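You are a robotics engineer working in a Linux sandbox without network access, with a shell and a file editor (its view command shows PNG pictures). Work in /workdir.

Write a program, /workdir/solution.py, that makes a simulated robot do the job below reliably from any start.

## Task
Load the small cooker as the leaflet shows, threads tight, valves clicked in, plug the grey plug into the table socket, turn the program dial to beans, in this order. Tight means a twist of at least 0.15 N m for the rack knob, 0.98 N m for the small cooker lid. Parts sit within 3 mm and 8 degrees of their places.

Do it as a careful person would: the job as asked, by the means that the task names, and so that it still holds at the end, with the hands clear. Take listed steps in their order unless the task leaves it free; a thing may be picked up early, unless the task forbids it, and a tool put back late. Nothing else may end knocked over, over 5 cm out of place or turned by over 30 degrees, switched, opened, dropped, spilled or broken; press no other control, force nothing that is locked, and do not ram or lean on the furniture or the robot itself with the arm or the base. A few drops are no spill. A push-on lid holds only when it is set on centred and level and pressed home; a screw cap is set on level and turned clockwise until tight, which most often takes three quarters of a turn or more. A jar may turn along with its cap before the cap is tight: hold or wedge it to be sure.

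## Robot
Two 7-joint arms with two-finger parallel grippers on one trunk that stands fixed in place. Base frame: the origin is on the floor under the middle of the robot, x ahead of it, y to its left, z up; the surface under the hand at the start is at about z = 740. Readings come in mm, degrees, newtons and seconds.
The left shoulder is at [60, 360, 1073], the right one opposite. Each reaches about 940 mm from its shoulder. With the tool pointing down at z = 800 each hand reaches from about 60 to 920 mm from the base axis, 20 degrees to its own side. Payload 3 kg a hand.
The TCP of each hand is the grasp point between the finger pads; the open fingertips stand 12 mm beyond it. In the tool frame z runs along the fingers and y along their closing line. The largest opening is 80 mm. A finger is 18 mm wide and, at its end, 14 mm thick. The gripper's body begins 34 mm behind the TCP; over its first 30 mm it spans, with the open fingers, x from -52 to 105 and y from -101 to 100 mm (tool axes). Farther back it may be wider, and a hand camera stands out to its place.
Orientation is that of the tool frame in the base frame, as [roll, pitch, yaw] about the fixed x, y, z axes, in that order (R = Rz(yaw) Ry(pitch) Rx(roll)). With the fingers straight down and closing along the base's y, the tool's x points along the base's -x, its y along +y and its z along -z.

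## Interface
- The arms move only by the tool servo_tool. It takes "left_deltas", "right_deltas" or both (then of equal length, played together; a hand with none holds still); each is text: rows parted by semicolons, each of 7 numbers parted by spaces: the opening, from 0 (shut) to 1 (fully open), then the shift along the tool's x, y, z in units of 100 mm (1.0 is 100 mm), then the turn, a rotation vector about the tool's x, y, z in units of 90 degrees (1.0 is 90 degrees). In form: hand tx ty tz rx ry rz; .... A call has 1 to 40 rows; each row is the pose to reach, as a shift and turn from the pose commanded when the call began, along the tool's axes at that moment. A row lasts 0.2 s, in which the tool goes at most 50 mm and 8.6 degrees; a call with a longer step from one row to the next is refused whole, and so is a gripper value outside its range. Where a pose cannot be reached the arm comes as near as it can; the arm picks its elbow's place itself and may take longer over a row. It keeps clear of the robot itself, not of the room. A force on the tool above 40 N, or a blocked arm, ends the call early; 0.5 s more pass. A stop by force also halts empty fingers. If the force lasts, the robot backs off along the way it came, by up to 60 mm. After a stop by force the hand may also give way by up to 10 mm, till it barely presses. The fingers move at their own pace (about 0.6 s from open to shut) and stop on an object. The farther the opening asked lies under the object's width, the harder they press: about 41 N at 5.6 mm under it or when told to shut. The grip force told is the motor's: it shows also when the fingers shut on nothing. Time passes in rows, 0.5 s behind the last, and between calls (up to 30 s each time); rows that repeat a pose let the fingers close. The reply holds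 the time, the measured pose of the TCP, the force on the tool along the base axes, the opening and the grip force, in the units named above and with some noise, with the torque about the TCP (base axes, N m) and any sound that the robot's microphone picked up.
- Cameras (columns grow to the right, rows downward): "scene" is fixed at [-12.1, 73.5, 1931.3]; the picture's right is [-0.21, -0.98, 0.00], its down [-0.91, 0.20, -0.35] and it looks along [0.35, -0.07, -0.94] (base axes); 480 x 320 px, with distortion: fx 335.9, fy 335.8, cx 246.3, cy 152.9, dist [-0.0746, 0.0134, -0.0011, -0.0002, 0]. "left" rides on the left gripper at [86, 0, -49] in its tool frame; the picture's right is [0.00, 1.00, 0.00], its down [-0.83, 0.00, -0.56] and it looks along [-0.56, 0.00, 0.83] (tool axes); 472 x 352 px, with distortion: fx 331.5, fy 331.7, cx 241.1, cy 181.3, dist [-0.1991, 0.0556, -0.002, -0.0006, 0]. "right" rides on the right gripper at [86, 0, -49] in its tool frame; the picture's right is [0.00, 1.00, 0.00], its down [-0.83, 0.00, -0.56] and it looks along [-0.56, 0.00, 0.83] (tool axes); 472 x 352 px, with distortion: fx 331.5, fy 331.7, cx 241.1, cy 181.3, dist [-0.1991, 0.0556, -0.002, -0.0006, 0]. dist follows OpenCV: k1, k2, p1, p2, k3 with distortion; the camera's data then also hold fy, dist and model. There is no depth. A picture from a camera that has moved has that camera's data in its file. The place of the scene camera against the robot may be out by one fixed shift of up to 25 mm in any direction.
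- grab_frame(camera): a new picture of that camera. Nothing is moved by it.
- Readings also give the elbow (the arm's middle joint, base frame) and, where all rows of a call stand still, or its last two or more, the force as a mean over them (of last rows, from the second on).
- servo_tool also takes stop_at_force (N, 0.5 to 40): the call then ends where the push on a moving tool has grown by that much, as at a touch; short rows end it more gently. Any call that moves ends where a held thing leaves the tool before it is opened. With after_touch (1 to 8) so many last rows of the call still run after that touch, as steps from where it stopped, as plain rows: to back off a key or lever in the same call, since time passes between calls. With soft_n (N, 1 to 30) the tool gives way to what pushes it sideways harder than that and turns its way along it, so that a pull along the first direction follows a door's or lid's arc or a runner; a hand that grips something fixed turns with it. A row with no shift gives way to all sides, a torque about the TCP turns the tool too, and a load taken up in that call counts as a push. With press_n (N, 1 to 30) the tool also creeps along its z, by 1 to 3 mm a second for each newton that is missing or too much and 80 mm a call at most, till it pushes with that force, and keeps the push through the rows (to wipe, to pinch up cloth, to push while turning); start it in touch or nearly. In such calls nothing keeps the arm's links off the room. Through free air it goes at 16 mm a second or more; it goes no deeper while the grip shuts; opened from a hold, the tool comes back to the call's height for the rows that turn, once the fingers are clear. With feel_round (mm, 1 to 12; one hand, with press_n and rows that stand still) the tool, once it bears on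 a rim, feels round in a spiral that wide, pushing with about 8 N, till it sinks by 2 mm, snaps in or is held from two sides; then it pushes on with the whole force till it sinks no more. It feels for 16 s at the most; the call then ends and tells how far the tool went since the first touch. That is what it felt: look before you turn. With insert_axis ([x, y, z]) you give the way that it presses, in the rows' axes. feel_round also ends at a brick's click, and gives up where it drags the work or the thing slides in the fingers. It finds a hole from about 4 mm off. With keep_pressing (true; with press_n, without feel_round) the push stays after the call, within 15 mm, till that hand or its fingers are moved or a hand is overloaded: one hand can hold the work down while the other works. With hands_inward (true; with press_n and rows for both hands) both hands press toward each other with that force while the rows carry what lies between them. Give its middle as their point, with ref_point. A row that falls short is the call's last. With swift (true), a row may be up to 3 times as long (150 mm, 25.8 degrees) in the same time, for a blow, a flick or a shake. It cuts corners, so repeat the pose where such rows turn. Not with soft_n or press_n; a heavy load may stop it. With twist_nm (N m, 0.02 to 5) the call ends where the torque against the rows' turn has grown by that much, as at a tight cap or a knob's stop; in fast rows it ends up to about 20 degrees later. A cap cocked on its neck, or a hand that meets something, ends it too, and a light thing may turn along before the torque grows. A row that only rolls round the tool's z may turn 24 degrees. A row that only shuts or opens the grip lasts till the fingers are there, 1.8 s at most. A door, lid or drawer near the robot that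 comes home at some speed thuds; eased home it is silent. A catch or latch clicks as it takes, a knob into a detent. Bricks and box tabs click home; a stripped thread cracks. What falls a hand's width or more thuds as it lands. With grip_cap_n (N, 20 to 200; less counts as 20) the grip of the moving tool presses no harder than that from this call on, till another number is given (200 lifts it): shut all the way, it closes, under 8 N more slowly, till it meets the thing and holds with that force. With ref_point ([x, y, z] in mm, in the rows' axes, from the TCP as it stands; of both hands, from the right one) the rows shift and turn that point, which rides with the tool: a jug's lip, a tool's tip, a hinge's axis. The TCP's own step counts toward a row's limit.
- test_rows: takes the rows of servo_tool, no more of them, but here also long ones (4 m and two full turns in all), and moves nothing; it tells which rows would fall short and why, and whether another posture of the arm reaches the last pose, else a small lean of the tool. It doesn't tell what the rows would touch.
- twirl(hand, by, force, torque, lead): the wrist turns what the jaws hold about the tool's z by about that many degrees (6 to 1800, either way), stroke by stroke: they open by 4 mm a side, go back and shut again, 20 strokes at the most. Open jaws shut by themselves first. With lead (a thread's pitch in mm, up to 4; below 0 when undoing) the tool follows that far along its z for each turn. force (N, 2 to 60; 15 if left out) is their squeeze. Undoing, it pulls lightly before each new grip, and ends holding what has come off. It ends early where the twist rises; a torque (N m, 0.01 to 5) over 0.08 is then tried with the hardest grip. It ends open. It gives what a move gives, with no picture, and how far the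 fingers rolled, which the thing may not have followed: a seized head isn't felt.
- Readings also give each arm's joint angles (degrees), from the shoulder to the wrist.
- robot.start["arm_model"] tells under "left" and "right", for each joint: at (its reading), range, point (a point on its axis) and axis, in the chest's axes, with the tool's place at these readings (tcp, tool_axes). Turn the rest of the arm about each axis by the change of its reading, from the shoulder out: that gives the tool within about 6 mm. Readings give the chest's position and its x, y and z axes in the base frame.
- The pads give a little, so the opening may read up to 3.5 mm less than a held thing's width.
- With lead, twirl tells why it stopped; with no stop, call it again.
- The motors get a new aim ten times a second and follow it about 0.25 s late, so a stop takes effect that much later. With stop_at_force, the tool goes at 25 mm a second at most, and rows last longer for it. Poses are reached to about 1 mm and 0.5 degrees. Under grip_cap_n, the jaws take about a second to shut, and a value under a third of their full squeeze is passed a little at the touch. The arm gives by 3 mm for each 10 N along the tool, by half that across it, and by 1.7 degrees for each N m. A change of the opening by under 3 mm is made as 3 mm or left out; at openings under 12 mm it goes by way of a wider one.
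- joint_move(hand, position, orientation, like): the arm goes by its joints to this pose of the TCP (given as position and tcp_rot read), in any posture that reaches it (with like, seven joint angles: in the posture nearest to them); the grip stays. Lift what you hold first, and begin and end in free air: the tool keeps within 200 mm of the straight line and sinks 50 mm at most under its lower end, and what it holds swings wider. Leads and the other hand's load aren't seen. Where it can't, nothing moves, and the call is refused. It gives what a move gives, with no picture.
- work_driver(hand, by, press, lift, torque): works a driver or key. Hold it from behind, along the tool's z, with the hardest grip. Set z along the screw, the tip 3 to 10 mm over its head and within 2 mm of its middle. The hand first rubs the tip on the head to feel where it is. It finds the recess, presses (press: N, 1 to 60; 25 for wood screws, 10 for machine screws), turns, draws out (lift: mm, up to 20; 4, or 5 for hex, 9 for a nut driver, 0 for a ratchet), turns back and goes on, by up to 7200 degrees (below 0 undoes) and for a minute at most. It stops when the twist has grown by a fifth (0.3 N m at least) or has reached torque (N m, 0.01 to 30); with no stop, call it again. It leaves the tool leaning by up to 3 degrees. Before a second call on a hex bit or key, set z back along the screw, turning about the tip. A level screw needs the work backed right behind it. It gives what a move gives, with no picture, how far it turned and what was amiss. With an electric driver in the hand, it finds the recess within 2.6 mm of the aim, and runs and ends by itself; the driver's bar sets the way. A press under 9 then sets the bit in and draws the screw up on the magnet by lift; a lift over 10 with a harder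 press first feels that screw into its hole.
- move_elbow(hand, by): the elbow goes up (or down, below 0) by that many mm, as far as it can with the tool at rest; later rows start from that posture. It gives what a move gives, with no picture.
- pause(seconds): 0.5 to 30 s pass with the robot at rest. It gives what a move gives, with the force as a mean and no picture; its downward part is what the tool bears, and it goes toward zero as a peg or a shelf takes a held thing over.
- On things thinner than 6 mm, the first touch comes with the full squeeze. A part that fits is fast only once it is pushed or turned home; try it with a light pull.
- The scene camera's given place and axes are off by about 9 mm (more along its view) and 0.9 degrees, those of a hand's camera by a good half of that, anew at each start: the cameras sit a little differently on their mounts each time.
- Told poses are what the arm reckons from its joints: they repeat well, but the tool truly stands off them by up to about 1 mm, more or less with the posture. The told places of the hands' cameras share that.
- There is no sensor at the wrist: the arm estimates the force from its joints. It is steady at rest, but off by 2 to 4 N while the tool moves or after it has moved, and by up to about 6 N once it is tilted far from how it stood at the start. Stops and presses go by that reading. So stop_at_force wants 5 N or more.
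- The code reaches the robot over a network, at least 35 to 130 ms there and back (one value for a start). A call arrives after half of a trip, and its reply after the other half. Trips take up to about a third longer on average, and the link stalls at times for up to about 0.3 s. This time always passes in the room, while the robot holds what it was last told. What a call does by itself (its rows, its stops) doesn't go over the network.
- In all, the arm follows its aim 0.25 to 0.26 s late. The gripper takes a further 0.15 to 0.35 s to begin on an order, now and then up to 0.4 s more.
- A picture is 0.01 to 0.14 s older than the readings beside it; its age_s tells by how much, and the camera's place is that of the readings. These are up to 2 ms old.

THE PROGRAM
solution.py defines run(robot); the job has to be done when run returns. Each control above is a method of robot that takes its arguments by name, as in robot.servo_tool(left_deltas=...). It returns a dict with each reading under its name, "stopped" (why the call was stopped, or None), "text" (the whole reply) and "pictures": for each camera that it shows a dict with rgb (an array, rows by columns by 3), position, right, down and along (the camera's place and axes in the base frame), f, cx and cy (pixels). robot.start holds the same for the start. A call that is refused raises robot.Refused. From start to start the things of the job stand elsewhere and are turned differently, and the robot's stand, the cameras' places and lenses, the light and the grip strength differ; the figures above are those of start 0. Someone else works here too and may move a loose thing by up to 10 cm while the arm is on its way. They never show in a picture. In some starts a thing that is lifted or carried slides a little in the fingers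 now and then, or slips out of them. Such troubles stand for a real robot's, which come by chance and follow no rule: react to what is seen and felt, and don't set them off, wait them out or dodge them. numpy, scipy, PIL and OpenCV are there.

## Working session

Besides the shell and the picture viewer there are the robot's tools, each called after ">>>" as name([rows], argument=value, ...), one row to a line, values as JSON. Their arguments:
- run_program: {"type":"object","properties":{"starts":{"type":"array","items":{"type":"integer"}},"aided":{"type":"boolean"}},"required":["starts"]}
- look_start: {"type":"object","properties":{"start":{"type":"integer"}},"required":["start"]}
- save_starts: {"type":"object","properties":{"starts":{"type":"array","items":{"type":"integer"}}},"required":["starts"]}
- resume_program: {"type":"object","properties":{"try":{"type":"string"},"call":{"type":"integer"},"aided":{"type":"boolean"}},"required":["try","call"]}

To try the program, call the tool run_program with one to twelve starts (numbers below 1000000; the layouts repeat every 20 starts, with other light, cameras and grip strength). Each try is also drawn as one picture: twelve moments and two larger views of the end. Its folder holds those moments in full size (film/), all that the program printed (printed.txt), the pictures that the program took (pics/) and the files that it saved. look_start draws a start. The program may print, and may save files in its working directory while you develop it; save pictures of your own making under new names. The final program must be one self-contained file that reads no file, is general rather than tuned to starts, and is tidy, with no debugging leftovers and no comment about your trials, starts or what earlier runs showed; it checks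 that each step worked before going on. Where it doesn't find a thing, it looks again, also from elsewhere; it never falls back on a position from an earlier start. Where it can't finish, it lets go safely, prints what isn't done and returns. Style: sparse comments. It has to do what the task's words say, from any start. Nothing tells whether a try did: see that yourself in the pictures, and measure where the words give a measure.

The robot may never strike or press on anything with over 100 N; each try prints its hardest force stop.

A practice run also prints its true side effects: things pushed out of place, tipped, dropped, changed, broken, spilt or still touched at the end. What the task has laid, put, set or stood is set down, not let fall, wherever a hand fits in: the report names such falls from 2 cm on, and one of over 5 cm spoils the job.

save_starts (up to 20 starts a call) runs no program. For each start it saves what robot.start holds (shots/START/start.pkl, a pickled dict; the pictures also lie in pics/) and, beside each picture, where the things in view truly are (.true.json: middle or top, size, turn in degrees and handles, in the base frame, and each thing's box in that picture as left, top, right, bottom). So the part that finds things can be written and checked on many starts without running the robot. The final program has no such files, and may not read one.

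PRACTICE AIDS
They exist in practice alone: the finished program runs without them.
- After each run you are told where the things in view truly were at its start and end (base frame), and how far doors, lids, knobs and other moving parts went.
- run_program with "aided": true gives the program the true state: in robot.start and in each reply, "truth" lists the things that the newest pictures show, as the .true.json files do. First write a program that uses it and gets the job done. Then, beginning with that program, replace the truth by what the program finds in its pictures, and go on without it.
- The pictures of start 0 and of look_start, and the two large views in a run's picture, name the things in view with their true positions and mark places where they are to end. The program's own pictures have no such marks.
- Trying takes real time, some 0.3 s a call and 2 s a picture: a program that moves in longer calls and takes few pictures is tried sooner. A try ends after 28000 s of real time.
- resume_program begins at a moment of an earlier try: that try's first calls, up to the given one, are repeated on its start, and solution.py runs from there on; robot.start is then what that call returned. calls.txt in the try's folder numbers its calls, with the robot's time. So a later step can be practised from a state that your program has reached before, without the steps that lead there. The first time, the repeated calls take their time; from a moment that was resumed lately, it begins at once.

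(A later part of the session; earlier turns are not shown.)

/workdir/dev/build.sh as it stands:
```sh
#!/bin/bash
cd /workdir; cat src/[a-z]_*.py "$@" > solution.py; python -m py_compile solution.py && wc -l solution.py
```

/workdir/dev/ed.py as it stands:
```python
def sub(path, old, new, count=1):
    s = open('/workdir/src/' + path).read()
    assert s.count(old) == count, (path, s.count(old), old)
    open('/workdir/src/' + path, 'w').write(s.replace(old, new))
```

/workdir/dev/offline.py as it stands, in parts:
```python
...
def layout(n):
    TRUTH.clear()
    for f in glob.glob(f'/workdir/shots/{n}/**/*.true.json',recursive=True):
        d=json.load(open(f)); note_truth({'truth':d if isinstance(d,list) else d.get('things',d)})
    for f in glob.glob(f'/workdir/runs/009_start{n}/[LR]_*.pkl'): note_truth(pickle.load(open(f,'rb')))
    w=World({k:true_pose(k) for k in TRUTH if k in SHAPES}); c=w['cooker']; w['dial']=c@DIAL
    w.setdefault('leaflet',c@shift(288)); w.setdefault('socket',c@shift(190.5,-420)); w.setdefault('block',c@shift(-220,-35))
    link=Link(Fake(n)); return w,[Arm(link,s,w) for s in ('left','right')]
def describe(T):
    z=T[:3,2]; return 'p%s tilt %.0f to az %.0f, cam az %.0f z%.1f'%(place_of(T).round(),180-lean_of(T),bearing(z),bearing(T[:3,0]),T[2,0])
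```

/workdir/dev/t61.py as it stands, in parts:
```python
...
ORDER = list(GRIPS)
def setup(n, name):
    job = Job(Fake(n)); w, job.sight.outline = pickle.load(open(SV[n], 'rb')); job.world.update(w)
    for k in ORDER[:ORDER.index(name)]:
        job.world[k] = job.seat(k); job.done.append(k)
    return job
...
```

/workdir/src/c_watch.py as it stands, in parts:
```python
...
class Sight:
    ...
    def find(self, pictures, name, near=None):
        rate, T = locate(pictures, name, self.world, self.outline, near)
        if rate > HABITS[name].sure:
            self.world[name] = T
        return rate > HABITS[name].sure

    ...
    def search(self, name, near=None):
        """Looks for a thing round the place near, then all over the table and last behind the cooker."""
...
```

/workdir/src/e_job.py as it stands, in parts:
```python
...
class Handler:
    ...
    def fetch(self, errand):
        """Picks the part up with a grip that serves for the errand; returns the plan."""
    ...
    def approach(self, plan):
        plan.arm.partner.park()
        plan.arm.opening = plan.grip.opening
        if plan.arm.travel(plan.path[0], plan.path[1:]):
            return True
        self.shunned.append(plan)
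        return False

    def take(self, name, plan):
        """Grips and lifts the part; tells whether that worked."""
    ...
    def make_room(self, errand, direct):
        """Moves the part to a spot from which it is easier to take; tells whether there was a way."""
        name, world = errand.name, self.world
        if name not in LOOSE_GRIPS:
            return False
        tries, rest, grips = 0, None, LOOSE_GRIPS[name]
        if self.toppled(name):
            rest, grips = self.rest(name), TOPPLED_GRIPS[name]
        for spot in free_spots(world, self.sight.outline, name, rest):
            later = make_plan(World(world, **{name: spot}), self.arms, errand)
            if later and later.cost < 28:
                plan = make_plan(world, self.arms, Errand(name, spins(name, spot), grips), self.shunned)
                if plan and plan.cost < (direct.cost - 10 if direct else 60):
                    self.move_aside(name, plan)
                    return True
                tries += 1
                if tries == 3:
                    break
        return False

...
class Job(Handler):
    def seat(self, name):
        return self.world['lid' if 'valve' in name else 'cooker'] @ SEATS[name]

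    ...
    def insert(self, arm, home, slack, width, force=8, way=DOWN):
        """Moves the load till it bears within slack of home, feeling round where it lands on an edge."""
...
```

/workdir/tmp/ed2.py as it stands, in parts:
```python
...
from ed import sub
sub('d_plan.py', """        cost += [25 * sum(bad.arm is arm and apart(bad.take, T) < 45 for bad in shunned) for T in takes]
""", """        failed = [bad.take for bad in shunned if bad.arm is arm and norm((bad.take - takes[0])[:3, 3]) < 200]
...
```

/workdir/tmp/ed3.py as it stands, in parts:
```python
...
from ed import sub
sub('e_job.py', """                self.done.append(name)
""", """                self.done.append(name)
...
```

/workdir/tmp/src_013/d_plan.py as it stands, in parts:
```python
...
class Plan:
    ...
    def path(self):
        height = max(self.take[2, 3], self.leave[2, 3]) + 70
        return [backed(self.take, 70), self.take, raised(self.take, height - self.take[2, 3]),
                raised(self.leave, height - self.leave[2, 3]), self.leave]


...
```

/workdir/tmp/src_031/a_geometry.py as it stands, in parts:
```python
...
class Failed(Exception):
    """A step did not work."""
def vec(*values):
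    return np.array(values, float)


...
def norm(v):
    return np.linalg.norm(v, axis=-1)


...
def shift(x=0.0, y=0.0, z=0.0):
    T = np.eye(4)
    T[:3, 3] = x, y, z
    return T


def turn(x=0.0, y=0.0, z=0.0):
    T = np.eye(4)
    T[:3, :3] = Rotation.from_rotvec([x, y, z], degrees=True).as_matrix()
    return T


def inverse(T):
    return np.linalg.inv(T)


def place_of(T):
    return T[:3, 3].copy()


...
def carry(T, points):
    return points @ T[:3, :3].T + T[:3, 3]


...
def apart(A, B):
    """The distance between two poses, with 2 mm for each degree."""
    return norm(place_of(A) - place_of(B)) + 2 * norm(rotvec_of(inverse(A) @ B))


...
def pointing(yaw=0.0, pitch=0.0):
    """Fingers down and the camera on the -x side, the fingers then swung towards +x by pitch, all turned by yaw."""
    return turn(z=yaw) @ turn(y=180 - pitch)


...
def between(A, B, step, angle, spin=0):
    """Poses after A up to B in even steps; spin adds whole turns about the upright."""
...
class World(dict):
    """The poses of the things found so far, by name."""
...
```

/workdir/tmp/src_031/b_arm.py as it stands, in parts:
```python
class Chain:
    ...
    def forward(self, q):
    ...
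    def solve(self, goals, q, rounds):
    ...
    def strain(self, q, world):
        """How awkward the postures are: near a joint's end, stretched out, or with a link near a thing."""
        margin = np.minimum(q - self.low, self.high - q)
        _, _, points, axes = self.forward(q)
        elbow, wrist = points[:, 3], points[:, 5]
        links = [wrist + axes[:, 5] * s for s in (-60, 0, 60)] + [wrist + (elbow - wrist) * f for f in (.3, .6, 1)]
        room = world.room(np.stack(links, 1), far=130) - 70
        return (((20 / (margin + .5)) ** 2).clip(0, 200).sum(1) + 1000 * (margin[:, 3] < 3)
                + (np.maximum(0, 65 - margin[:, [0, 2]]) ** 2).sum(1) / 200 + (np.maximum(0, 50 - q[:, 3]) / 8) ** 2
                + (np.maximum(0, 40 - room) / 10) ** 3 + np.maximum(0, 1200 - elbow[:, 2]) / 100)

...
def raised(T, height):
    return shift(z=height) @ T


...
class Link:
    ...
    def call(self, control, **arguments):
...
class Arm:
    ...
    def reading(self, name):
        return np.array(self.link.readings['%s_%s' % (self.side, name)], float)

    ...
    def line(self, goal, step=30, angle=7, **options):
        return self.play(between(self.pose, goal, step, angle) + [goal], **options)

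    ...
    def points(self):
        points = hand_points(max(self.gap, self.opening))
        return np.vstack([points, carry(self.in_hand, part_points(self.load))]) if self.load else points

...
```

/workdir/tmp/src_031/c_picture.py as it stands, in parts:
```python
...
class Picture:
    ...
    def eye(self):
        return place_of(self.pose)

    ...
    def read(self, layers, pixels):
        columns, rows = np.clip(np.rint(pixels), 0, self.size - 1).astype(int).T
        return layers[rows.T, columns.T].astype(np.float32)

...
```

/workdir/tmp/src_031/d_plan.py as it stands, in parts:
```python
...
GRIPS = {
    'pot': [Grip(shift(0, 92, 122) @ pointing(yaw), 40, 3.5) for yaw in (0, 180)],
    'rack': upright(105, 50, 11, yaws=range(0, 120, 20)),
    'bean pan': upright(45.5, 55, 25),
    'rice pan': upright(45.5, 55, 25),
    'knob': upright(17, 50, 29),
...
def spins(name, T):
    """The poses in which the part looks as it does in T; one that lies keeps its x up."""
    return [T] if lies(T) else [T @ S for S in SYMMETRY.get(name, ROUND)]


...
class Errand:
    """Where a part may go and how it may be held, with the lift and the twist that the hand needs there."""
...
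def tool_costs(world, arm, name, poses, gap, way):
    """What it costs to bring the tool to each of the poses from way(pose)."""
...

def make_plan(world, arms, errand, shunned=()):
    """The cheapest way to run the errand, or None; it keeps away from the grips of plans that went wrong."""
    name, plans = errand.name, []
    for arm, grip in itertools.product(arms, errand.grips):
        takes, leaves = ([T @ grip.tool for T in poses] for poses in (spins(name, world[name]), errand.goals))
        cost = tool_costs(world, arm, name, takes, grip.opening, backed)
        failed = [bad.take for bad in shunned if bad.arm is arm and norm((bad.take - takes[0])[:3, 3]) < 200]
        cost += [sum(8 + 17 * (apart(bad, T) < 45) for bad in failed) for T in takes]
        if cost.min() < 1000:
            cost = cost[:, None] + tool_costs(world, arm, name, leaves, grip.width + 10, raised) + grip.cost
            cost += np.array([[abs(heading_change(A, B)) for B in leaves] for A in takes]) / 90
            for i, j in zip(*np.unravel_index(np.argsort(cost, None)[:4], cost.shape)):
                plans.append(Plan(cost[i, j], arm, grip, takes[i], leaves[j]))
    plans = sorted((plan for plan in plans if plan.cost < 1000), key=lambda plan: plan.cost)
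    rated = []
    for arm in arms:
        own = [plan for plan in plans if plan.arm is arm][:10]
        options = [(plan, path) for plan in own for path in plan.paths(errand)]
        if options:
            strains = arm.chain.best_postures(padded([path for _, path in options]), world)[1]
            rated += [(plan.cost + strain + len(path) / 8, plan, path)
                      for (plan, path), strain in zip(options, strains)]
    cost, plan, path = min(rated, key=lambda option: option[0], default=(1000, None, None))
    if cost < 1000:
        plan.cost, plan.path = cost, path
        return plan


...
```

```bash
cd /workdir; sed -n 150,200p runs/040*/log.txt | cut -c1-260; cat runs/040*/calls.txt | sed -n 420,450p; wc -l runs/040*/calls.txt
```

```text
#143 t866 servo_ r  p[288.9, 110.2, 806.0] r[-180.0, -39.9, 26.8] F[0.1, 0.4, 0.7] M[0.06, 0.03, 0.28] gap 58.1 q[39, 26, 26, 134, -113, 34, -41] 
#144 t869 servo_ r {'stop_at_force': 9} p[306.8, 119.7, 782.1] r[-180.0, -39.9, 26.8] F[-1.6, 1.2, 0.5] M[0.01, 0.02, -0.05] gap 58.1 q[39, 31, 24, 130, -116, 35, -40] 
#145 t871 servo_ r {'grip_cap_n': 25} p[306.5, 119.7, 782.0] r[-179.6, -40.3, 26.1] F[-1.7, 1.4, 0.5] M[-0.01, -0.08, 0.01] gap 39.9 q[39, 31, 24, 130, -117, 35, -39] 
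#146 t874 servo_ r  p[272.2, 101.6, 827.0] r[-179.6, -40.3, 26.1] F[-0.9, 0.1, 0.4] M[0.04, -0.05, -0.02] gap 39.9 q[40, 21, 27, 138, -110, 34, -40] 
#148 t883 servo_ r  p[545.4, -85.0, 1103.6] r[-179.6, -40.0, 126.0] F[-3.1, 3.0, -0.6] M[-0.13, -0.16, -0.16] gap 39.9 q[14, 7, 4, 107, 37, 83, 60] 
#149 t885 servo_ r  p[553.0, -91.8, 948.5] r[179.5, -40.4, 118.8] F[-1.0, 2.9, 0.1] M[0.1, -0.02, 0.18] gap 39.9 q[14, 16, 4, 118, 45, 62, 52] 
#150 t886 servo_ r  p[553.3, -93.4, 949.2] r[-179.9, -40.2, 117.9] F[-1.8, 2.6, 1.1] M[-0.1, 0.11, 0.0] gap 39.9 q[14, 16, 4, 118, 44, 62, 53] 
#151 t887 servo_ r  p[553.3, -92.4, 924.8] r[-179.9, -40.2, 117.9] F[-2.9, 1.9, 0.0] M[-0.11, -0.23, -0.05] gap 39.9 q[14, 19, 5, 119, 45, 60, 51] 
#152 t890 servo_ r {'stop_at_force': 6} p[553.3, -92.7, 896.9] r[-179.9, -40.2, 117.9] F[-1.9, 3.1, -0.1] M[-0.02, 0.05, 0.0] gap 39.9 q[14, 22, 5, 119, 46, 58, 49] stopped in row 11 (right hand): the force on the tool changed by as much as was asked; the comm
#153 t891 servo_ r  p[553.3, -92.7, 896.9] r[-179.9, -40.2, 117.9] F[-1.9, 3.0, -0.7] M[-0.02, 0.04, -0.01] gap 53.9 q[14, 22, 5, 119, 46, 58, 49] 
#154 t892 servo_ r  p[574.7, -132.8, 949.7] r[-179.9, -40.2, 117.9] F[-3.0, 2.1, 0.0] M[-0.01, -0.02, -0.02] gap 53.9 q[11, 18, 2, 116, 42, 66, 51] 
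   look 155_drip r
   REFIT drip cup True rate 0.73 share 0.79 moved [-0.4  1.2  0.6] at [552.8 -91.5 854.6] err [-0.2  0.5 -0.4] yaw 28.0/28 tilt 0.0/0
STEP spoon real 410 cpu 21
PLAN spoon right 18.4 [ 410.3 -494.   756. ] [422.  151.7 929.6] 20
#157 t896 servo_ r  p[520.6, -133.1, 1190.8] r[-179.7, -40.2, 117.9] F[-2.0, 2.6, -0.2] M[0.08, 0.0, 0.12] gap 35.7 q[10, -4, 2, 110, 38, 88, 68] 
#158 t899 joint_ r  p[380.2, -488.6, 1190.6] r[179.8, 19.9, 172.0] F[-0.2, 1.7, -0.4] M[0.08, -0.01, 0.25] gap 35.7 q[-71, -63, 30, 148, 41, 78, -49] 
#160 t902 servo_ r  p[370.3, -489.1, 868.0] r[-179.6, 20.0, 172.2] F[-0.2, -1.0, 0.1] M[0.22, -0.22, 0.16] gap 35.7 q[-80, -24, 76, 167, 97, 21, -87] 
#161 t903 servo_ r  p[369.2, -488.5, 869.1] r[179.9, 20.2, 171.5] F[-0.4, 1.2, 0.7] M[-0.16, 0.08, 0.22] gap 35.7 q[-79, -24, 75, 168, 97, 21, -86] 
   look 162_spoon r
   REFIT spoon True rate 0.85 share 1.00 moved [-0.6 -0.1  0. ] at [ 513.7 -508.8  746.7] err [ 0.5 -1.1 -0.3] yaw 172.1/172 tilt 90.0/90
#163 t905 servo_ r  p[398.7, -492.4, 785.4] r[179.9, 20.2, 172.1] F[-0.6, 1.0, 0.8] M[0.05, -0.11, 0.12] gap 35.7 q[-119, -38, 116, 156, 120, 32, -102] 
#164 t908 servo_ r {'stop_at_force': 9} p[409.2, -494.4, 756.4] r[-179.9, 19.5, 172.6] F[-1.3, 1.0, -0.5] M[0.01, -0.19, 0.2] gap 35.7 q[-123, -45, 122, 153, 124, 36, -102] 
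#165 t909 servo_ r {'grip_cap_n': 200} p[409.2, -494.4, 756.4] r[-179.9, 19.6, 172.6] F[-1.2, 1.0, -0.5] M[0.03, -0.2, 0.21] gap 17.1 q[-123, -45, 122, 153, 124, 36, -102] 
#166 t911 servo_ r  p[409.0, -494.1, 816.0] r[-179.9, 19.6, 172.6] F[-0.9, 1.9, -2.2] M[-0.14, -0.11, -0.01] gap 17.1 q[-115, -31, 110, 157, 110, 27, -97] 
#167 test r (row 29: the arm would meet the other arm; short by 30.0 mm and 0.0 degrees; another posture of the arm reaches the last pose)
#168 test r (row 31: the arm would meet the other arm; short by 30.0 mm and 0.0 degrees; another posture of the arm reaches the last pose)
#169 test r (row 32: the arm would meet the other arm; short by 27.0 mm and 0.0 degrees; another posture of the arm reaches the last pose)
#171 t915 servo_ r  p[408.5, -494.9, 1190.5] r[-179.9, 19.6, 172.4] F[-1.4, 1.0, -0.4] M[0.09, -0.07, 0.3] gap 17.1 q[-72, -58, 33, 144, 42, 75, -48] 
#172 t920 joint_ r  p[421.4, 152.5, 1189.9] r[179.6, -70.2, -61.4] F[0.5, 2.1, -2.5] M[-0.26, 0.04, 0.18] gap 17.1 q[72, 44, 0, 51, -60, 128, -66] 
#173 test r (row 5: the arm would meet the other arm; short by 30.0 mm and 0.0 degrees; another posture of the arm reaches the last pose)
#174 test r (row 5: the arm would meet the other arm; short by 24.0 mm and 0.0 degrees; another posture of the arm reaches the last pose)
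#175 test r (row 5: the arm would meet the other arm; short by 30.0 mm and 0.0 degrees; another posture of the arm reaches the last pose)
#176 test r (row 5: the arm would meet the other arm; short by 30.0 mm and 0.0 degrees; another posture of the arm reaches the last pose)
#177 t922 joint_ r  p[500.3, -44.0, 1190.3] r[180.0, -70.4, -61.8] F[0.0, 3.2, -1.2] M[-0.2, 0.09, 0.11] gap 17.1 q[73, 11, -18, 102, -58, 105, -60] 
#178 test r (row 9: the arm would meet the other arm; short by 30.0 mm and 0.0 degrees; another posture of the arm reaches the last pose)
#179 test r (row 10: the arm would meet the other arm; short by 30.0 mm and 0.0 degrees; another posture of the arm reaches the last pose)
#180 test r (row 7: the arm would meet the other arm; short by 4.0 mm and 0.0 degrees; another posture of the arm reaches the last pose)
#181 t924 joint_ r  p[500.2, -44.0, 1189.6] r[180.0, 0.0, -61.9] F[-2.0, 1.6, -0.5] M[0.16, -0.08, 0.1] gap 17.1 q[61, -4, -24, 106, -2, 78, -81] 
#182 test r (row 11: the arm would meet the other arm; short by 30.0 mm and 0.0 degrees; another posture of the arm reaches the last pose)
#183 test r (row 12: the arm would meet the other arm; short by 30.0 mm and 0.0 degrees; another posture of the arm reaches the last pose)
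#184 test r (row 13: the arm would meet the other arm; short by 30.0 mm and 0.0 degrees; another posture of the arm reaches the last pose)
#185 test r (row 14: the arm would meet the other arm; short by 30.0 mm and 0.0 degrees; another posture of the arm reaches the last pose)
#186 test r (row 11: the arm would meet the other arm; short by 30.0 mm and 0.0 degrees; another posture of the arm reaches the last pose)
#187 test r (row 12: the arm would meet the other arm; short by 30.0 mm and 0.0 degrees; another posture of the arm reaches the last pose)
#188 test r (row 13: the arm would meet the other arm; short by 30.0 mm and 0.0 degrees; another posture of the arm reaches the last pose)
#189 test r (row 14: the arm would meet the other arm; short by 30.0 mm and 0.0 degrees; another posture of the arm reaches the last pose)
FAILURE there is no way to carry the spoon
#190 t926 servo_ r  p[500.1, -43.7, 1189.7] r[180.0, -0.1, -61.9] F[-2.1, 1.4, -0.2] M[0.17, -0.13, 0.1] gap 17.1 q[61, -4, -24, 106, -2, 78, -81] 
#192 t934 servo_ r  p[409.6, -494.5, 816.1] r[180.0, 19.9, 172.5] F[-0.4, 0.1, -0.5] M[0.07, 0.09, 0.39] gap 17.1 q[114, -16, -134, 168, 17, -20, -33] 
#193 t937 servo_ r {'stop_at_force': 20} p[408.5, -494.2, 771.6] r[-179.7, 19.2, 172.6] F[-0.8, 1.6, -0.3] M[-0.24, 0.07, 0.25] gap 17.1 q[123, -28, -144, 164, 22, -28, -40] 
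420 893.5 s test_rows
421 895.6 s servo_tool
422 899.2 s joint_move
423 899.4 s test_rows
424 902.1 s servo_tool
425 903.1 s servo_tool
426 903.1 s grab_frame
427 904.6 s servo_tool
428 907.6 s servo_tool
429 909.1 s servo_tool
430 911.1 s servo_tool
431 911.6 s test_rows
432 911.6 s test_rows
433 911.7 s test_rows
434 911.9 s test_rows
435 914.7 s servo_tool
436 919.6 s joint_move
437 919.7 s test_rows
438 919.8 s test_rows
439 919.9 s test_rows
440 919.9 s test_rows
441 922.1 s joint_move
442 922.3 s test_rows
443 922.3 s test_rows
444 922.4 s test_rows
445 924.5 s joint_move
446 924.7 s test_rows
447 924.8 s test_rows
448 924.8 s test_rows
449 924.9 s test_rows
450 925.1 s test_rows
1145 runs/040_start1220/calls.txt
```

```bash
cd /workdir; cat > dev/x4.py <<'EOF'

def run(robot):
    job = Job(robot); L, R = job.arms
    def pose(p, r): T = shift(*p); T[:3, :3] = Rotation.from_euler('xyz', r, degrees=True).as_matrix(); return T
    def test(arm, goal):
        rows = between(arm.pose, goal, 10, 5)[:40]
        t = job.link.call('test_rows', **arm.rows(rows, True))['text']
        return len(rows), t[t.find('('):][:120] if 'short' in t else 'ok'
    L.park()
    robot_move = lambda arm, p, r, q: job.link.call('joint_move', hand=arm.side, position=p, orientation=r, like=q)
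    robot_move(R, [421.4, 152.5, 1189.9], [179.6, -70.2, -61.4], [72, 44, 0, 51, -60, 128, -66])
    print('right', R.reading('joint angles'), R.reading('elbow'))
    for park in [(400, 600, 1150, 35), (300, 750, 1200, 55), (150, 850, 1250, 80), (500, 700, 1300, 35)]:
        L.line(shift(*park[:3]) @ pointing(park[3]))
        print('left', place_of(L.pose).round(), L.reading('joint angles'), L.reading('elbow'))
        for d in [(0, 0), (30, 0), (60, 0), (0, -40), (0, 40), (-30, 0)]:
            print('   ', d, test(R, shift(d[0], d[1], -330) @ R.pose))
EOF
dev/build.sh dev/x4.py
```

```text
2220 solution.py
```

>>> run_program(starts=[0])

```text
start 0: the program ran to its end; ended at 18 s after 31 calls; force stops 0; side effects: none; picture: runs/041_start0/film.png
truly, at the start (base frame, mm): small inner pot middle [577.0, 296.0, 810.0], turned -80.0 degrees; pan rack middle [324.0, 284.0, 796.0], turned -93.0 degrees; bean pan middle [578.0, 517.0, 761.0], turned -3.0 degrees; rice pan middle [304.0, 503.0, 761.0], turned -37.0 degrees; drip cup middle [307.0, 119.0, 761.0], turned -65.0 degrees; rice spoon middle [429.0, -496.0, 747.0], turned -98.0 degrees; rack knob middle [299.0, 43.0, 751.0], turned -166.0 degrees; small cooker lid middle [345.0, -289.0, 786.0], turned -54.0 degrees; steam valve middle [242.0, 111.0, 752.0], turned 151.0 degrees; grey plug middle [585.0, -394.0, 752.0], turned -90.0 degrees; table socket middle [692.0, -394.0, 787.0], turned -90.0 degrees; program dial middle [363.0, 26.0, 827.0], turned to 0.0 degrees (shut 0.0, open 210.0); leaflet middle [778.0, 26.0, 1033.0], turned -90.0 degrees; small cooker middle [488.0, 24.0, 832.0], turned -90.0 degrees; small cooker cord middle [577.0, -224.0, 748.0]
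truly, at the end (base frame, mm): small inner pot middle [577.0, 296.0, 810.0], turned -80.0 degrees; pan rack middle [324.0, 284.0, 796.0], turned -93.0 degrees; bean pan middle [578.0, 517.0, 761.0], turned -3.0 degrees; rice pan middle [304.0, 503.0, 761.0], turned -37.0 degrees; rice spoon middle [429.0, -496.0, 747.0], turned -98.0 degrees; rack knob middle [299.0, 43.0, 751.0], turned -166.0 degrees; small cooker lid middle [345.0, -289.0, 786.0], turned -54.0 degrees; steam valve middle [242.0, 111.0, 752.0], turned 151.0 degrees; grey plug middle [585.0, -394.0, 752.0], turned -90.0 degrees; table socket middle [692.0, -394.0, 787.0], turned -90.0 degrees; program dial middle [363.0, 26.0, 827.0], turned to 0.0 degrees (shut 0.0, open 210.0); small cooker middle [488.0, 24.0, 832.0], turned -90.0 degrees; leaflet middle [778.0, 26.0, 1033.0], turned -90.0 degrees
truly, parts that move: program dial turns from 0 (shut) to 210 (open) degrees: 0 at the start, 0 to 0 on the way, 0 at the end
right [ 72.2  43.4   0.   51.7 -59.7 128.2 -66.3] [ 145.   -96.  1246.1]
left [ 400.  600. 1150.] [-19.1 -26.7 -13.7 133.2  -6.2  72.8   5.2] [ -13.1  355.1 1391.1]
    (0, 0) (33, 'ok')
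    (30, 0) (34, 'ok')
    (60, 0) (34, 'ok')
    (0, -40) (34, 'ok')
    (0, 40) (34, 'ok')
    (-30, 0) (34, 'ok')
left [ 299.  750. 1199.] [-29.  -21.1 -24.9 119.7  -8.7  79.5   4.4] [   5.   369.  1394.9]
    (0, 0) (33, 'ok')
    (30, 0) (34, 'ok')
    (60, 0) (34, 'ok')
    (0, -40) (34, 'ok')
    (0, 40) (34, 'ok')
    (-30, 0) (34, '(row 16: the arm would meet the other arm; short by 10.0 mm and 0.0 degrees; another posture of the arm reaches the last')
left [ 150.  850. 1251.] [-38.1 -13.9 -36.  104.3  -8.2  87.    7.1] [  21.2  391.  1396.1]
    (0, 0) (33, '(row 15: the arm would meet the other arm; short by 10.0 mm and 0.0 degrees; another posture of the arm reaches the last')
    (30, 0) (34, 'ok')
    (60, 0) (34, 'ok')
    (0, -40) (34, 'ok')
    (0, 40) (34, '(row 12: the arm would meet the other arm; short by 10.0 mm and 0.0 degrees; another posture of the arm reaches the last')
    (-30, 0) (34, '(row 13: the arm would meet the other arm; short by 10.0 mm and 0.0 degrees; another posture of the arm reaches the last')
left [ 501.  700. 1299.] [-19.9   2.6 -18.4  81.7   0.7  96.1  -3. ] [ 138.1  416.1 1385. ]
    (0, 0) (33, 'ok')
    (30, 0) (34, 'ok')
    (60, 0) (34, 'ok')
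    (0, -40) (34, 'ok')
    (0, 40) (34, 'ok')
    (-30, 0) (34, '(row 18: the arm would meet the other arm; short by 10.0 mm and 0.0 degrees; another posture of the arm reaches the last')
```

```bash
cd /workdir; export OMP_NUM_THREADS=1 OPENBLAS_NUM_THREADS=1; cat dev/offline.py; cat > dev/t66.py <<'EOF'
exec(open('/workdir/dev/offline.py').read())
w, arms = layout(0)
def pose(p, r): T = shift(*p); T[:3, :3] = Rotation.from_euler('xyz', r, degrees=True).as_matrix(); return T
q = np.array([[72,44,0,51,-60,128,-66.]])
for z in range(1190, 920, -40):
    T = pose((421,152,z), (179.6,-70.2,-61.4))
    q = arms[1].chain.solve(T, q, 10)[0]; _, _, p, a = arms[1].chain.forward(q)
    print(z, q[0].round(), 'wrist', p[0][5].round(), 'axis6', a[0][5].round(2), 'j7', p[0][6].round(), 'top', carry(T, vec(0,0,-280)).round(), 'strain %.0f' % arms[1].chain.strain(q, World(robot=np.eye(4)))[0])
for ql in ([-19.1,-26.7,-13.7,133.2,-6.2,72.8,5.2], [-38.1,-13.9,-36,104.3,-8.2,87,7.1], [-52,-27,14,133,7,73,-6]):
    _, _, p, a = arms[0].chain.forward(np.array([ql])); print(p[0].round(), a[0][:3].round(2))
EOF
python dev/t66.py
```

```text
import os,sys,glob,json,pickle,time
os.chdir('/workdir/tmp')
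exec(''.join(open(f).read() for f in sorted(glob.glob('/workdir/src/[a-z]_*.py')))+open('/workdir/dev/hooks.py').read())
class Fake:
    def __init__(s,n):
        s.start=pickle.load(open(f'/workdir/shots/{n}/start.pkl','rb'))
def layout(n):
    TRUTH.clear()
    for f in glob.glob(f'/workdir/shots/{n}/**/*.true.json',recursive=True):
        d=json.load(open(f)); note_truth({'truth':d if isinstance(d,list) else d.get('things',d)})
    for f in glob.glob(f'/workdir/runs/009_start{n}/[LR]_*.pkl'): note_truth(pickle.load(open(f,'rb')))
    w=World({k:true_pose(k) for k in TRUTH if k in SHAPES}); c=w['cooker']; w['dial']=c@DIAL
    w.setdefault('leaflet',c@shift(288)); w.setdefault('socket',c@shift(190.5,-420)); w.setdefault('block',c@shift(-220,-35))
    link=Link(Fake(n)); return w,[Arm(link,s,w) for s in ('left','right')]
def describe(T):
    z=T[:3,2]; return 'p%s tilt %.0f to az %.0f, cam az %.0f z%.1f'%(place_of(T).round(),180-lean_of(T),bearing(z),bearing(T[:3,0]),T[2,0])
1190 [ 72.  43.   0.  52. -60. 128. -66.] wrist [ 264.  275. 1294.] axis6 [-0.5  0.1 -0.9] j7 [ 377.  235. 1224.] top [ 297.  384. 1285.] strain 1
1150 [ 71.  43.   1.  58. -57. 126. -61.] wrist [ 268.  274. 1261.] axis6 [-0.6  0.  -0.8] j7 [ 376.  235. 1184.] top [ 297.  384. 1245.] strain 1
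1110 [ 70.  43.   2.  62. -55. 123. -56.] wrist [ 273.  274. 1227.] axis6 [-0.6 -0.  -0.8] j7 [ 376.  235. 1144.] top [ 297.  384. 1205.] strain 0
1070 [ 70.  45.   3.  65. -54. 120. -52.] wrist [ 277.  275. 1191.] axis6 [-0.7 -0.1 -0.7] j7 [ 376.  235. 1104.] top [ 297.  384. 1165.] strain 0
1030 [ 69.  47.   3.  66. -53. 118. -49.] wrist [ 280.  275. 1155.] axis6 [-0.7 -0.1 -0.7] j7 [ 376.  235. 1064.] top [ 297.  384. 1125.] strain 0
990 [ 69.  49.   3.  67. -52. 116. -46.] wrist [ 283.  276. 1118.] axis6 [-0.7 -0.1 -0.7] j7 [ 376.  235. 1024.] top [ 297.  384. 1085.] strain 0
950 [ 68.  53.   4.  67. -51. 113. -43.] wrist [ 286.  276. 1081.] axis6 [-0.8 -0.1 -0.6] j7 [376. 235. 984.] top [ 297.  384. 1045.] strain 0
[[  60.  360. 1073.]
 [  60.  360. 1073.]
 [ -74.  314. 1355.]
 [ -13.  356. 1391.]
 [ 323.  556. 1357.]
 [ 323.  556. 1357.]
 [ 400.  600. 1250.]] [[ 0.   0.  -1. ]
 [-0.3  0.9  0. ]
 [ 0.4  0.1 -0.9]]
[[  60.  360. 1073.]
 [  60.  360. 1073.]
 [   0.  313. 1380.]
 [  21.  391. 1396.]
 [ 124.  765. 1458.]
 [ 124.  765. 1458.]
 [ 150.  850. 1351.]] [[ 0.   0.  -1. ]
 [-0.6  0.8  0. ]
 [ 0.2  0.1 -1. ]]
[[  60.  360. 1073.]
 [  60.  360. 1073.]
 [ -28.  247. 1355.]
 [  31.  291. 1391.]
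 [ 331.  543. 1360.]
 [ 331.  543. 1360.]
 [ 398.  601. 1254.]] [[ 0.   0.  -1. ]
 [-0.8  0.6  0. ]
 [ 0.3  0.4 -0.9]]
```

```bash
cd /workdir; export OMP_NUM_THREADS=1 OPENBLAS_NUM_THREADS=1; cat > dev/t67.py <<'EOF'
exec(open('/workdir/dev/offline.py').read())
import re
w, arms = layout(0); out = []
for f in sorted(glob.glob('/workdir/runs/0[2-4]*/log.txt')):
    Q = {'l': [], 'r': []}; step = ''
    for l in open(f, errors='ignore'):
        if l.startswith('STEP'): step = l.split(' real')[0][5:]
        m = re.match(r'#(\d+) t\d+ \S+ ([lr]) .* q(\[.*?\])', l)
        if m: Q[m.group(2)].append((eval(m.group(3)), m.group(1), step))
    for i, s in enumerate('lr'):
        if not Q[s]: continue
        tcp, R, p, a = arms[i].chain.forward(np.array([x[0] for x in Q[s]], float)); sh = arms[1 - i].chain.points[0]
        dw, dt = norm(p[:, 5] - sh), norm(tcp - R[:, :, 2] * 250 - sh); k = np.minimum(dw, dt).argmin()
        out.append((round(min(dw[k], dt[k])), round(dw[k]), round(dt[k]), s, f.split('/')[-2], Q[s][k][1:], tcp[k].round()))
for o in sorted(out, key=lambda o: o[0])[:25]: print(o)
EOF
python dev/t67.py; grep -c "other arm" runs/0[2-4]*/log.txt | grep -v ":0"
```

```text
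(131, 207, 131, 'l', '020_start60', ('399', 'spoon'), array([ 294., -298.,  860.]))
(162, 246, 162, 'l', '025_start95', ('248', 'float valve'), array([ 286., -166.,  818.]))
(182, 241, 182, 'r', '021_start73', ('1190', 'drip cup'), array([270., 105., 802.]))
(183, 274, 183, 'l', '022_start83', ('448', 'float valve'), array([ 236., -138.,  821.]))
(212, 276, 212, 'l', '020_start72', ('406', 'spoon'), array([ 415., -353.,  864.]))
(216, 270, 216, 'l', '022_start81', ('453', 'steam valve'), array([330., -95., 804.]))
(216, 217, 216, 'r', '022_start83', ('560', 'spoon'), array([368., 102., 983.]))
(217, 259, 217, 'r', '025_start95', ('215', 'steam valve'), array([257., 271., 836.]))
(217, 268, 217, 'r', '026_start1', ('266', 'knob'), array([269., 326., 786.]))
(218, 269, 218, 'l', '021_start74', ('109', 'knob'), array([250., -37., 803.]))
(218, 256, 218, 'r', '025_start101', ('135', 'knob'), array([278., 324., 826.]))
(218, 218, 269, 'r', '025_start98', ('401', 'spoon'), array([431., 187., 975.]))
(219, 266, 219, 'l', '027_start9', ('348', 'lid'), array([ 324., -398.,  823.]))
(220, 256, 220, 'r', '022_start81', ('135', 'knob'), array([278., 329., 792.]))
(221, 280, 221, 'l', '024_start89', ('284', 'float valve'), array([241., -58., 810.]))
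(223, 280, 223, 'r', '021_start75', ('350', 'steam valve'), array([255., 253., 831.]))
(224, 268, 224, 'l', '021_start75', ('759', 'float valve'), array([ 290., -154.,  824.]))
(225, 225, 258, 'r', '024_start86', ('362', 'spoon'), array([419., 204., 989.]))
(228, 288, 228, 'r', '029_start16', ('535', 'steam valve'), array([293.,  49., 802.]))
(229, 291, 229, 'r', '025_start94', ('250', 'steam valve'), array([247., 224., 829.]))
(230, 271, 230, 'l', '020_start69', ('261', 'lid'), array([ 335., -399.,  830.]))
(231, 276, 231, 'l', '020_start68', ('387', 'spoon'), array([ 323., -317.,  865.]))
(231, 269, 231, 'r', '021_start74', ('430', 'steam valve'), array([251., 228., 830.]))
(232, 270, 232, 'r', '024_start94', ('314', 'steam valve'), array([248., 222., 825.]))
(233, 290, 233, 'l', '026_start1', ('587', 'steam valve'), array([344., -79., 802.]))
runs/020_start59/log.txt:4
runs/020_start60/log.txt:19
runs/021_start74/log.txt:19
runs/021_start75/log.txt:106
runs/025_start95/log.txt:3
runs/025_start98/log.txt:2
runs/040_start1220/log.txt:53
```

```bash
cd /workdir; export OMP_NUM_THREADS=1 OPENBLAS_NUM_THREADS=1; cp -r src tmp/src_041; cat > dev/t68.py <<'EOF'
"""The plan for every part in every layout."""
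exec(open('/workdir/dev/t61.py').read().split("if __name__")[0])
def errand_of(job, name):
    goal = job.seat(name) if name != 'plug' else job.world['socket'] @ shift(-3, 0, 34.8)
    goal = {'pot': raised(goal, 17), 'bean pan': raised(goal, 44), 'lid': goal @ turn(z=36)}.get(name, goal)
    return Errand(name, spins(name, goal), GRIPS[name], {'pot': 146, 'rack': 175, 'bean pan': 109, 'rice pan': 109, 'spoon': 78}.get(name, 45), 66 * (name == 'lid'))
if __name__ == '__main__':
    for n in range(int(sys.argv[1]), 20, 2):
        for name in ORDER:
            job = setup(n, name)
            if name not in job.world: continue
            p = make_plan(job.world, job.arms, errand_of(job, name))
            print(n, name, *(['%s %.0f' % (p.arm.side, p.cost), describe(p.take), '->', describe(p.leave)] if p else ['None']), flush=True)
EOF
(python dev/t68.py 0 > tmp/plans_old0.txt &  python dev/t68.py 1 > tmp/plans_old1.txt; wait); wc -l tmp/plans_old*; grep spoon tmp/plans_old*.txt | cut -d: -f2-
```

```text
  110 tmp/plans_old0.txt
  110 tmp/plans_old1.txt
  220 total
0 spoon right 19 p[ 410. -493.  756.] tilt 20 to az -8, cam az 172 z-0.3 -> p[422. 154. 930.] tilt 70 to az -62, cam az -62 z0.9
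2 spoon right 6 p[ 543. -588.  756.] tilt 28 to az -6, cam az 174 z-0.5 -> p[523.  52. 930.] tilt 62 to az -62, cam az -62 z0.9
4 spoon right 8 p[ 469. -550.  756.] tilt 28 to az 25, cam az -155 z-0.5 -> p[472. 103. 930.] tilt 62 to az -62, cam az -62 z0.9
6 spoon right 10 p[ 456. -553.  756.] tilt 28 to az -13, cam az 167 z-0.5 -> p[471. 104. 930.] tilt 62 to az -62, cam az -62 z0.9
8 spoon None
10 spoon right 7 p[ 459. -606.  756.] tilt 28 to az 4, cam az -176 z-0.5 -> p[523.  52. 930.] tilt 62 to az -62, cam az -62 z0.9
12 spoon right 103 p[ 459. -481.  756.] tilt 28 to az -6, cam az 174 z-0.5 -> p[573. 153. 930.] tilt 62 to az -62, cam az -62 z0.9
14 spoon right 12 p[ 377. -583.  756.] tilt 28 to az 3, cam az -177 z-0.5 -> p[422.  52. 930.] tilt 62 to az -62, cam az -62 z0.9
16 spoon right 5 p[ 462. -659.  756.] tilt 28 to az 2, cam az -178 z-0.5 -> p[522.   2. 930.] tilt 62 to az -62, cam az -62 z0.9
18 spoon right 9 p[ 496. -546.  756.] tilt 28 to az -18, cam az 162 z-0.5 -> p[473. 104. 930.] tilt 62 to az -62, cam az -62 z0.9
1 spoon right 8 p[ 453. -548.  756.] tilt 28 to az 32, cam az -148 z-0.5 -> p[472. 103. 930.] tilt 62 to az -62, cam az -62 z0.9
3 spoon right 13 p[ 303. -644.  756.] tilt 28 to az -7, cam az 173 z-0.5 -> p[421.   3. 930.] tilt 62 to az -62, cam az -62 z0.9
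5 spoon right 8 p[ 547. -528.  756.] tilt 28 to az 8, cam az -172 z-0.5 -> p[571. 103. 930.] tilt 62 to az -62, cam az -62 z0.9
7 spoon right 10 p[ 428. -552.  756.] tilt 28 to az 12, cam az -168 z-0.5 -> p[521. 103. 930.] tilt 62 to az -62, cam az -62 z0.9
9 spoon right 33 p[ 314. -598.  756.] tilt 20 to az -1, cam az 179 z-0.3 -> p[422.  52. 930.] tilt 70 to az -62, cam az -62 z0.9
11 spoon right 11 p[ 448. -539.  756.] tilt 28 to az -13, cam az 167 z-0.5 -> p[472. 102. 930.] tilt 62 to az -62, cam az -62 z0.9
13 spoon right 9 p[ 455. -543.  756.] tilt 28 to az 7, cam az -173 z-0.5 -> p[471. 102. 930.] tilt 62 to az -62, cam az -62 z0.9
15 spoon None
17 spoon right 15 p[ 419. -499.  756.] tilt 28 to az 13, cam az -167 z-0.5 -> p[472. 153. 930.] tilt 62 to az -62, cam az -62 z0.9
19 spoon right 11 p[ 494. -483.  756.] tilt 28 to az -1, cam az 179 z-0.5 -> p[522. 153. 930.] tilt 62 to az -62, cam az -62 z0.9
```

```bash
cd /workdir; export OMP_NUM_THREADS=1 OPENBLAS_NUM_THREADS=1; cat > tmp/e.py <<'EOF'
import sys; sys.path.insert(0, '/workdir/dev')
from ed import sub
sub('b_arm.py', '''        """How awkward the postures are: near a joint's end, stretched out, or with a link near a thing."""''',
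 '''        """How awkward the postures are: near a joint's end, stretched out, near a thing or the other shoulder."""''')
sub('b_arm.py', '''far=130) - 70
''', '''far=130) - 70
        crowding = np.maximum(0, 265 - norm(wrist - self.points[0] * vec(1, -1, 1)))
''')
sub('b_arm.py', '''                + (np.maximum(0, 40 - room) / 10) ** 3 + np.maximum(0, 1200 - elbow[:, 2]) / 100)''',
 '''                + (np.maximum(0, 40 - room) / 10) ** 3 + np.maximum(0, 1200 - elbow[:, 2]) / 100 + (crowding / 8) ** 2)''')
sub('d_plan.py', '''def make_plan(world, arms, errand, shunned=()):
    """The cheapest way to run the errand, or None; it keeps away from the grips of plans that went wrong."""
''', '''def aversion(shunned, arm, poses):
    """The extra cost of poses near those at which the arm has already failed."""
    failed = [bad for other, bad in shunned if other is arm]
    return np.array([sum(8 * (norm((bad - T)[:3, 3]) < 200) + 17 * (apart(bad, T) < 45) for bad in failed)
                     for T in poses])


def make_plan(world, arms, errand, shunned=()):
    """The cheapest way to run the errand, or None."""
''')
sub('d_plan.py', '''        cost = tool_costs(world, arm, name, takes, grip.opening, backed)
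        failed = [bad.take for bad in shunned if bad.arm is arm and norm((bad.take - takes[0])[:3, 3]) < 200]
        cost += [sum(8 + 17 * (apart(bad, T) < 45) for bad in failed) for T in takes]
        if cost.min() < 1000:
            cost = cost[:, None] + tool_costs(world, arm, name, leaves, grip.width + 10, raised) + grip.cost
''', '''        cost = tool_costs(world, arm, name, takes, grip.opening, backed) + aversion(shunned, arm, takes) + grip.cost
        if cost.min() < 1000:
            cost = cost[:, None] + tool_costs(world, arm, name, leaves, grip.width + 10, raised)
            cost += aversion(shunned, arm, leaves)
''')
sub('e_job.py', '''        self.shunned.append(plan)
        return False

    def take''', '''        self.shunned.append((plan.arm, plan.take))
        return False

    def take''')
sub('e_job.py', '''            self.shunned.append(plan)
            self.sight.review''', '''            self.shunned.append((arm, plan.take))
            self.sight.review''')
sub('e_job.py', '''            self.shunned.append(plan)
            raise Failed('there is no way to carry''', '''            self.shunned += [(arm, plan.take), (arm, plan.leave)]
            raise Failed('there is no way to carry''')
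sub('e_job.py', '''make_plan(World(world, **{name: spot}), self.arms, errand)''', '''make_plan(World(world, **{name: spot}), self.arms, errand, self.shunned)''')
EOF
python tmp/e.py; awk 'length > 120 {print FILENAME": "FNR}' src/*.py; (python dev/t68.py 0 > tmp/plans_new0.txt &  python dev/t68.py 1 > tmp/plans_new1.txt; wait); diff <(cat tmp/plans_old?.txt) <(cat tmp/plans_new?.txt)
```

```text
10c10
< 0 spoon right 19 p[ 410. -493.  756.] tilt 20 to az -8, cam az 172 z-0.3 -> p[422. 154. 930.] tilt 70 to az -62, cam az -62 z0.9
---
> 0 spoon right 43 p[ 410. -493.  756.] tilt 20 to az -8, cam az 172 z-0.3 -> p[422. 154. 930.] tilt 70 to az -62, cam az -62 z0.9
115c115
< 1 knob right 13 p[277. 325. 757.] tilt 0 to az 137, cam az -43 z-0.0 -> p[540. -24. 920.] tilt 0 to az 135, cam az -45 z-0.0
---
> 1 knob right 14 p[277. 325. 757.] tilt 0 to az 137, cam az -43 z-0.0 -> p[540. -24. 920.] tilt 0 to az 135, cam az -45 z-0.0
128c128
< 3 steam valve left 39 p[ 338. -179.  758.] tilt 28 to az 19, cam az -161 z-0.5 -> p[ 546. -159.  992.] tilt 28 to az -150, cam az 30 z-0.5
---
> 3 steam valve left 40 p[ 338. -179.  758.] tilt 28 to az 19, cam az -161 z-0.5 -> p[ 546. -159.  992.] tilt 28 to az -150, cam az 30 z-0.5
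192c192
< 15 knob right 60 p[249. 372. 757.] tilt 0 to az -117, cam az 63 z-0.0 -> p[538. -24. 920.] tilt 0 to az -135, cam az 45 z-0.0
---
> 15 knob right 128 p[249. 372. 757.] tilt 0 to az -117, cam az 63 z-0.0 -> p[538. -24. 920.] tilt 0 to az -135, cam az 45 z-0.0
```

```bash
cd /workdir; export OMP_NUM_THREADS=1 OPENBLAS_NUM_THREADS=1; cat > dev/t69.py <<'EOF'
"""What fetch would do, with moves taken as done; then with the carry failing."""
exec(open('/workdir/dev/t68.py').read().split("if __name__")[0].replace("if __name__", "if 0 and __name__") if False else open('/workdir/dev/t61.py').read().split("if __name__")[0] + 'def errand_of' + open('/workdir/dev/t68.py').read().split('def errand_of')[1].split("if __name__")[0])
n, name = int(sys.argv[1]), sys.argv[2]
job = setup(n, name); w = job.world
def move_aside(name, plan):
    print('   aside', plan.arm.side, '%.0f' % plan.cost, describe(plan.take), '->', describe(plan.leave)); w[name] = plan.leave @ inverse(plan.grip.tool)
job.move_aside = move_aside; job.take = lambda name, plan: True
for i in range(4):
    t = time.time()
    try: p = job.fetch(errand_of(job, name))
    except Failed as e: print(e); break
    print(p.arm.side, '%.0f' % p.cost, describe(p.take), '->', describe(p.leave), 't %.0f' % (time.time() - t))
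    job.shunned += [(p.arm, p.take), (p.arm, p.leave)]
EOF
python dev/t69.py 0 spoon & python dev/t69.py 9 spoon > tmp/o2.txt; wait; echo; cat tmp/o2.txt
```

```text
   aside right 6 p[ 426. -496.  756.] tilt 35 to az 172, cam az 172 z0.6 -> p[ 368. -298.  756.] tilt 35 to az 135, cam az 135 z0.6
left 20 p[ 356. -286.  756.] tilt 20 to az -45, cam az 135 z-0.3 -> p[422. 154. 930.] tilt 70 to az -62, cam az -62 z0.9 t 3
left 41 p[ 356. -286.  756.] tilt 35 to az -45, cam az -45 z0.6 -> p[422. 154. 930.] tilt 55 to az -62, cam az 118 z-0.8 t 10
left 86 p[ 356. -286.  756.] tilt 20 to az -45, cam az 135 z-0.3 -> p[422. 154. 930.] tilt 70 to az -62, cam az -62 z0.9 t 9
left 107 p[ 356. -286.  756.] tilt 35 to az -45, cam az -45 z0.6 -> p[422. 154. 930.] tilt 55 to az -62, cam az 118 z-0.8 t 9

right 33 p[ 314. -598.  756.] tilt 20 to az -1, cam az 179 z-0.3 -> p[422.  52. 930.] tilt 70 to az -62, cam az -62 z0.9 t 5
right 83 p[ 314. -598.  756.] tilt 20 to az -1, cam az 179 z-0.3 -> p[422.  52. 930.] tilt 70 to az -62, cam az -62 z0.9 t 5
right 133 p[ 314. -598.  756.] tilt 20 to az -1, cam az 179 z-0.3 -> p[422.  52. 930.] tilt 70 to az -62, cam az -62 z0.9 t 5
   aside right 147 p[ 327. -598.  754.] tilt 0 to az -1, cam az 179 z-0.0 -> p[513. 270. 754.] tilt 0 to az 0, cam az 180 z-0.0
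left 10 p[500. 270. 756.] tilt 35 to az 0, cam az -0 z0.6 -> p[422.  52. 930.] tilt 55 to az -62, cam az 118 z-0.8 t 3
```

```bash
cd /workdir; python - <<'EOF'
import glob, re, collections
out = []
for f in sorted(glob.glob('/workdir/runs/02[0-9]*/log.txt')):
    last = {}
    for l in open(f, errors='ignore'):
        m = re.match(r'#(\d+) t\d+ \S+ ([lr]) .* q(\[.*?\])', l)
        if m: last[m.group(2)] = eval(m.group(3))
        if l.startswith('STEP plug'): out.append((last['l'][0], last['l'][2], int(re.search(r'start(\d+)', f).group(1)) % 20))
print(sorted(out))
EOF
grep -n "other arm" runs/021_start74/log.txt runs/021_start75/log.txt runs/020_start59/log.txt runs/025_start95/log.txt | awk -F: '{print $1, $2}' | awk '{k=$1" "int($2/40)*40; c[k]++} END {for (k in c) print k, c[k]}' | sort
```

```text
[(-80, 37, 13), (-63, 23, 7), (-46, 9, 7), (-38, 2, 18), (-32, -3, 9), (-31, -4, 13), (-31, -4, 13), (-31, -4, 16), (-31, -4, 16), (-28, -6, 4), (-28, -6, 6), (-20, 25, 12), (-19, -14, 1), (-18, -14, 17), (-17, -15, 17), (-15, -17, 17), (-10, -21, 3), (-9, -22, 6), (0, -29, 1), (0, -29, 14), (0, -29, 14), (0, 6, 12), (7, -35, 5), (11, 19, 15), (18, -43, 19), (25, -47, 11), (33, -51, 11), (33, -8, 0), (37, -6, 8), (38, -54, 6), (45, -55, 14), (52, -73, 15), (60, -20, 8), (79, -130, 15), (92, -137, 10), (101, -144, 10)]
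runs/020_start59/log.txt 320 4
runs/021_start74/log.txt 480 19
runs/021_start75/log.txt 120 29
runs/021_start75/log.txt 160 23
runs/021_start75/log.txt 240 3
runs/021_start75/log.txt 320 4
runs/021_start75/log.txt 360 5
runs/021_start75/log.txt 40 3
runs/021_start75/log.txt 680 9
runs/021_start75/log.txt 720 10
runs/021_start75/log.txt 80 20
runs/025_start95/log.txt 240 2
runs/025_start95/log.txt 280 1
```

```bash
cd /workdir; dev/build.sh dev/hooks.py
```

```text
2323 solution.py
```

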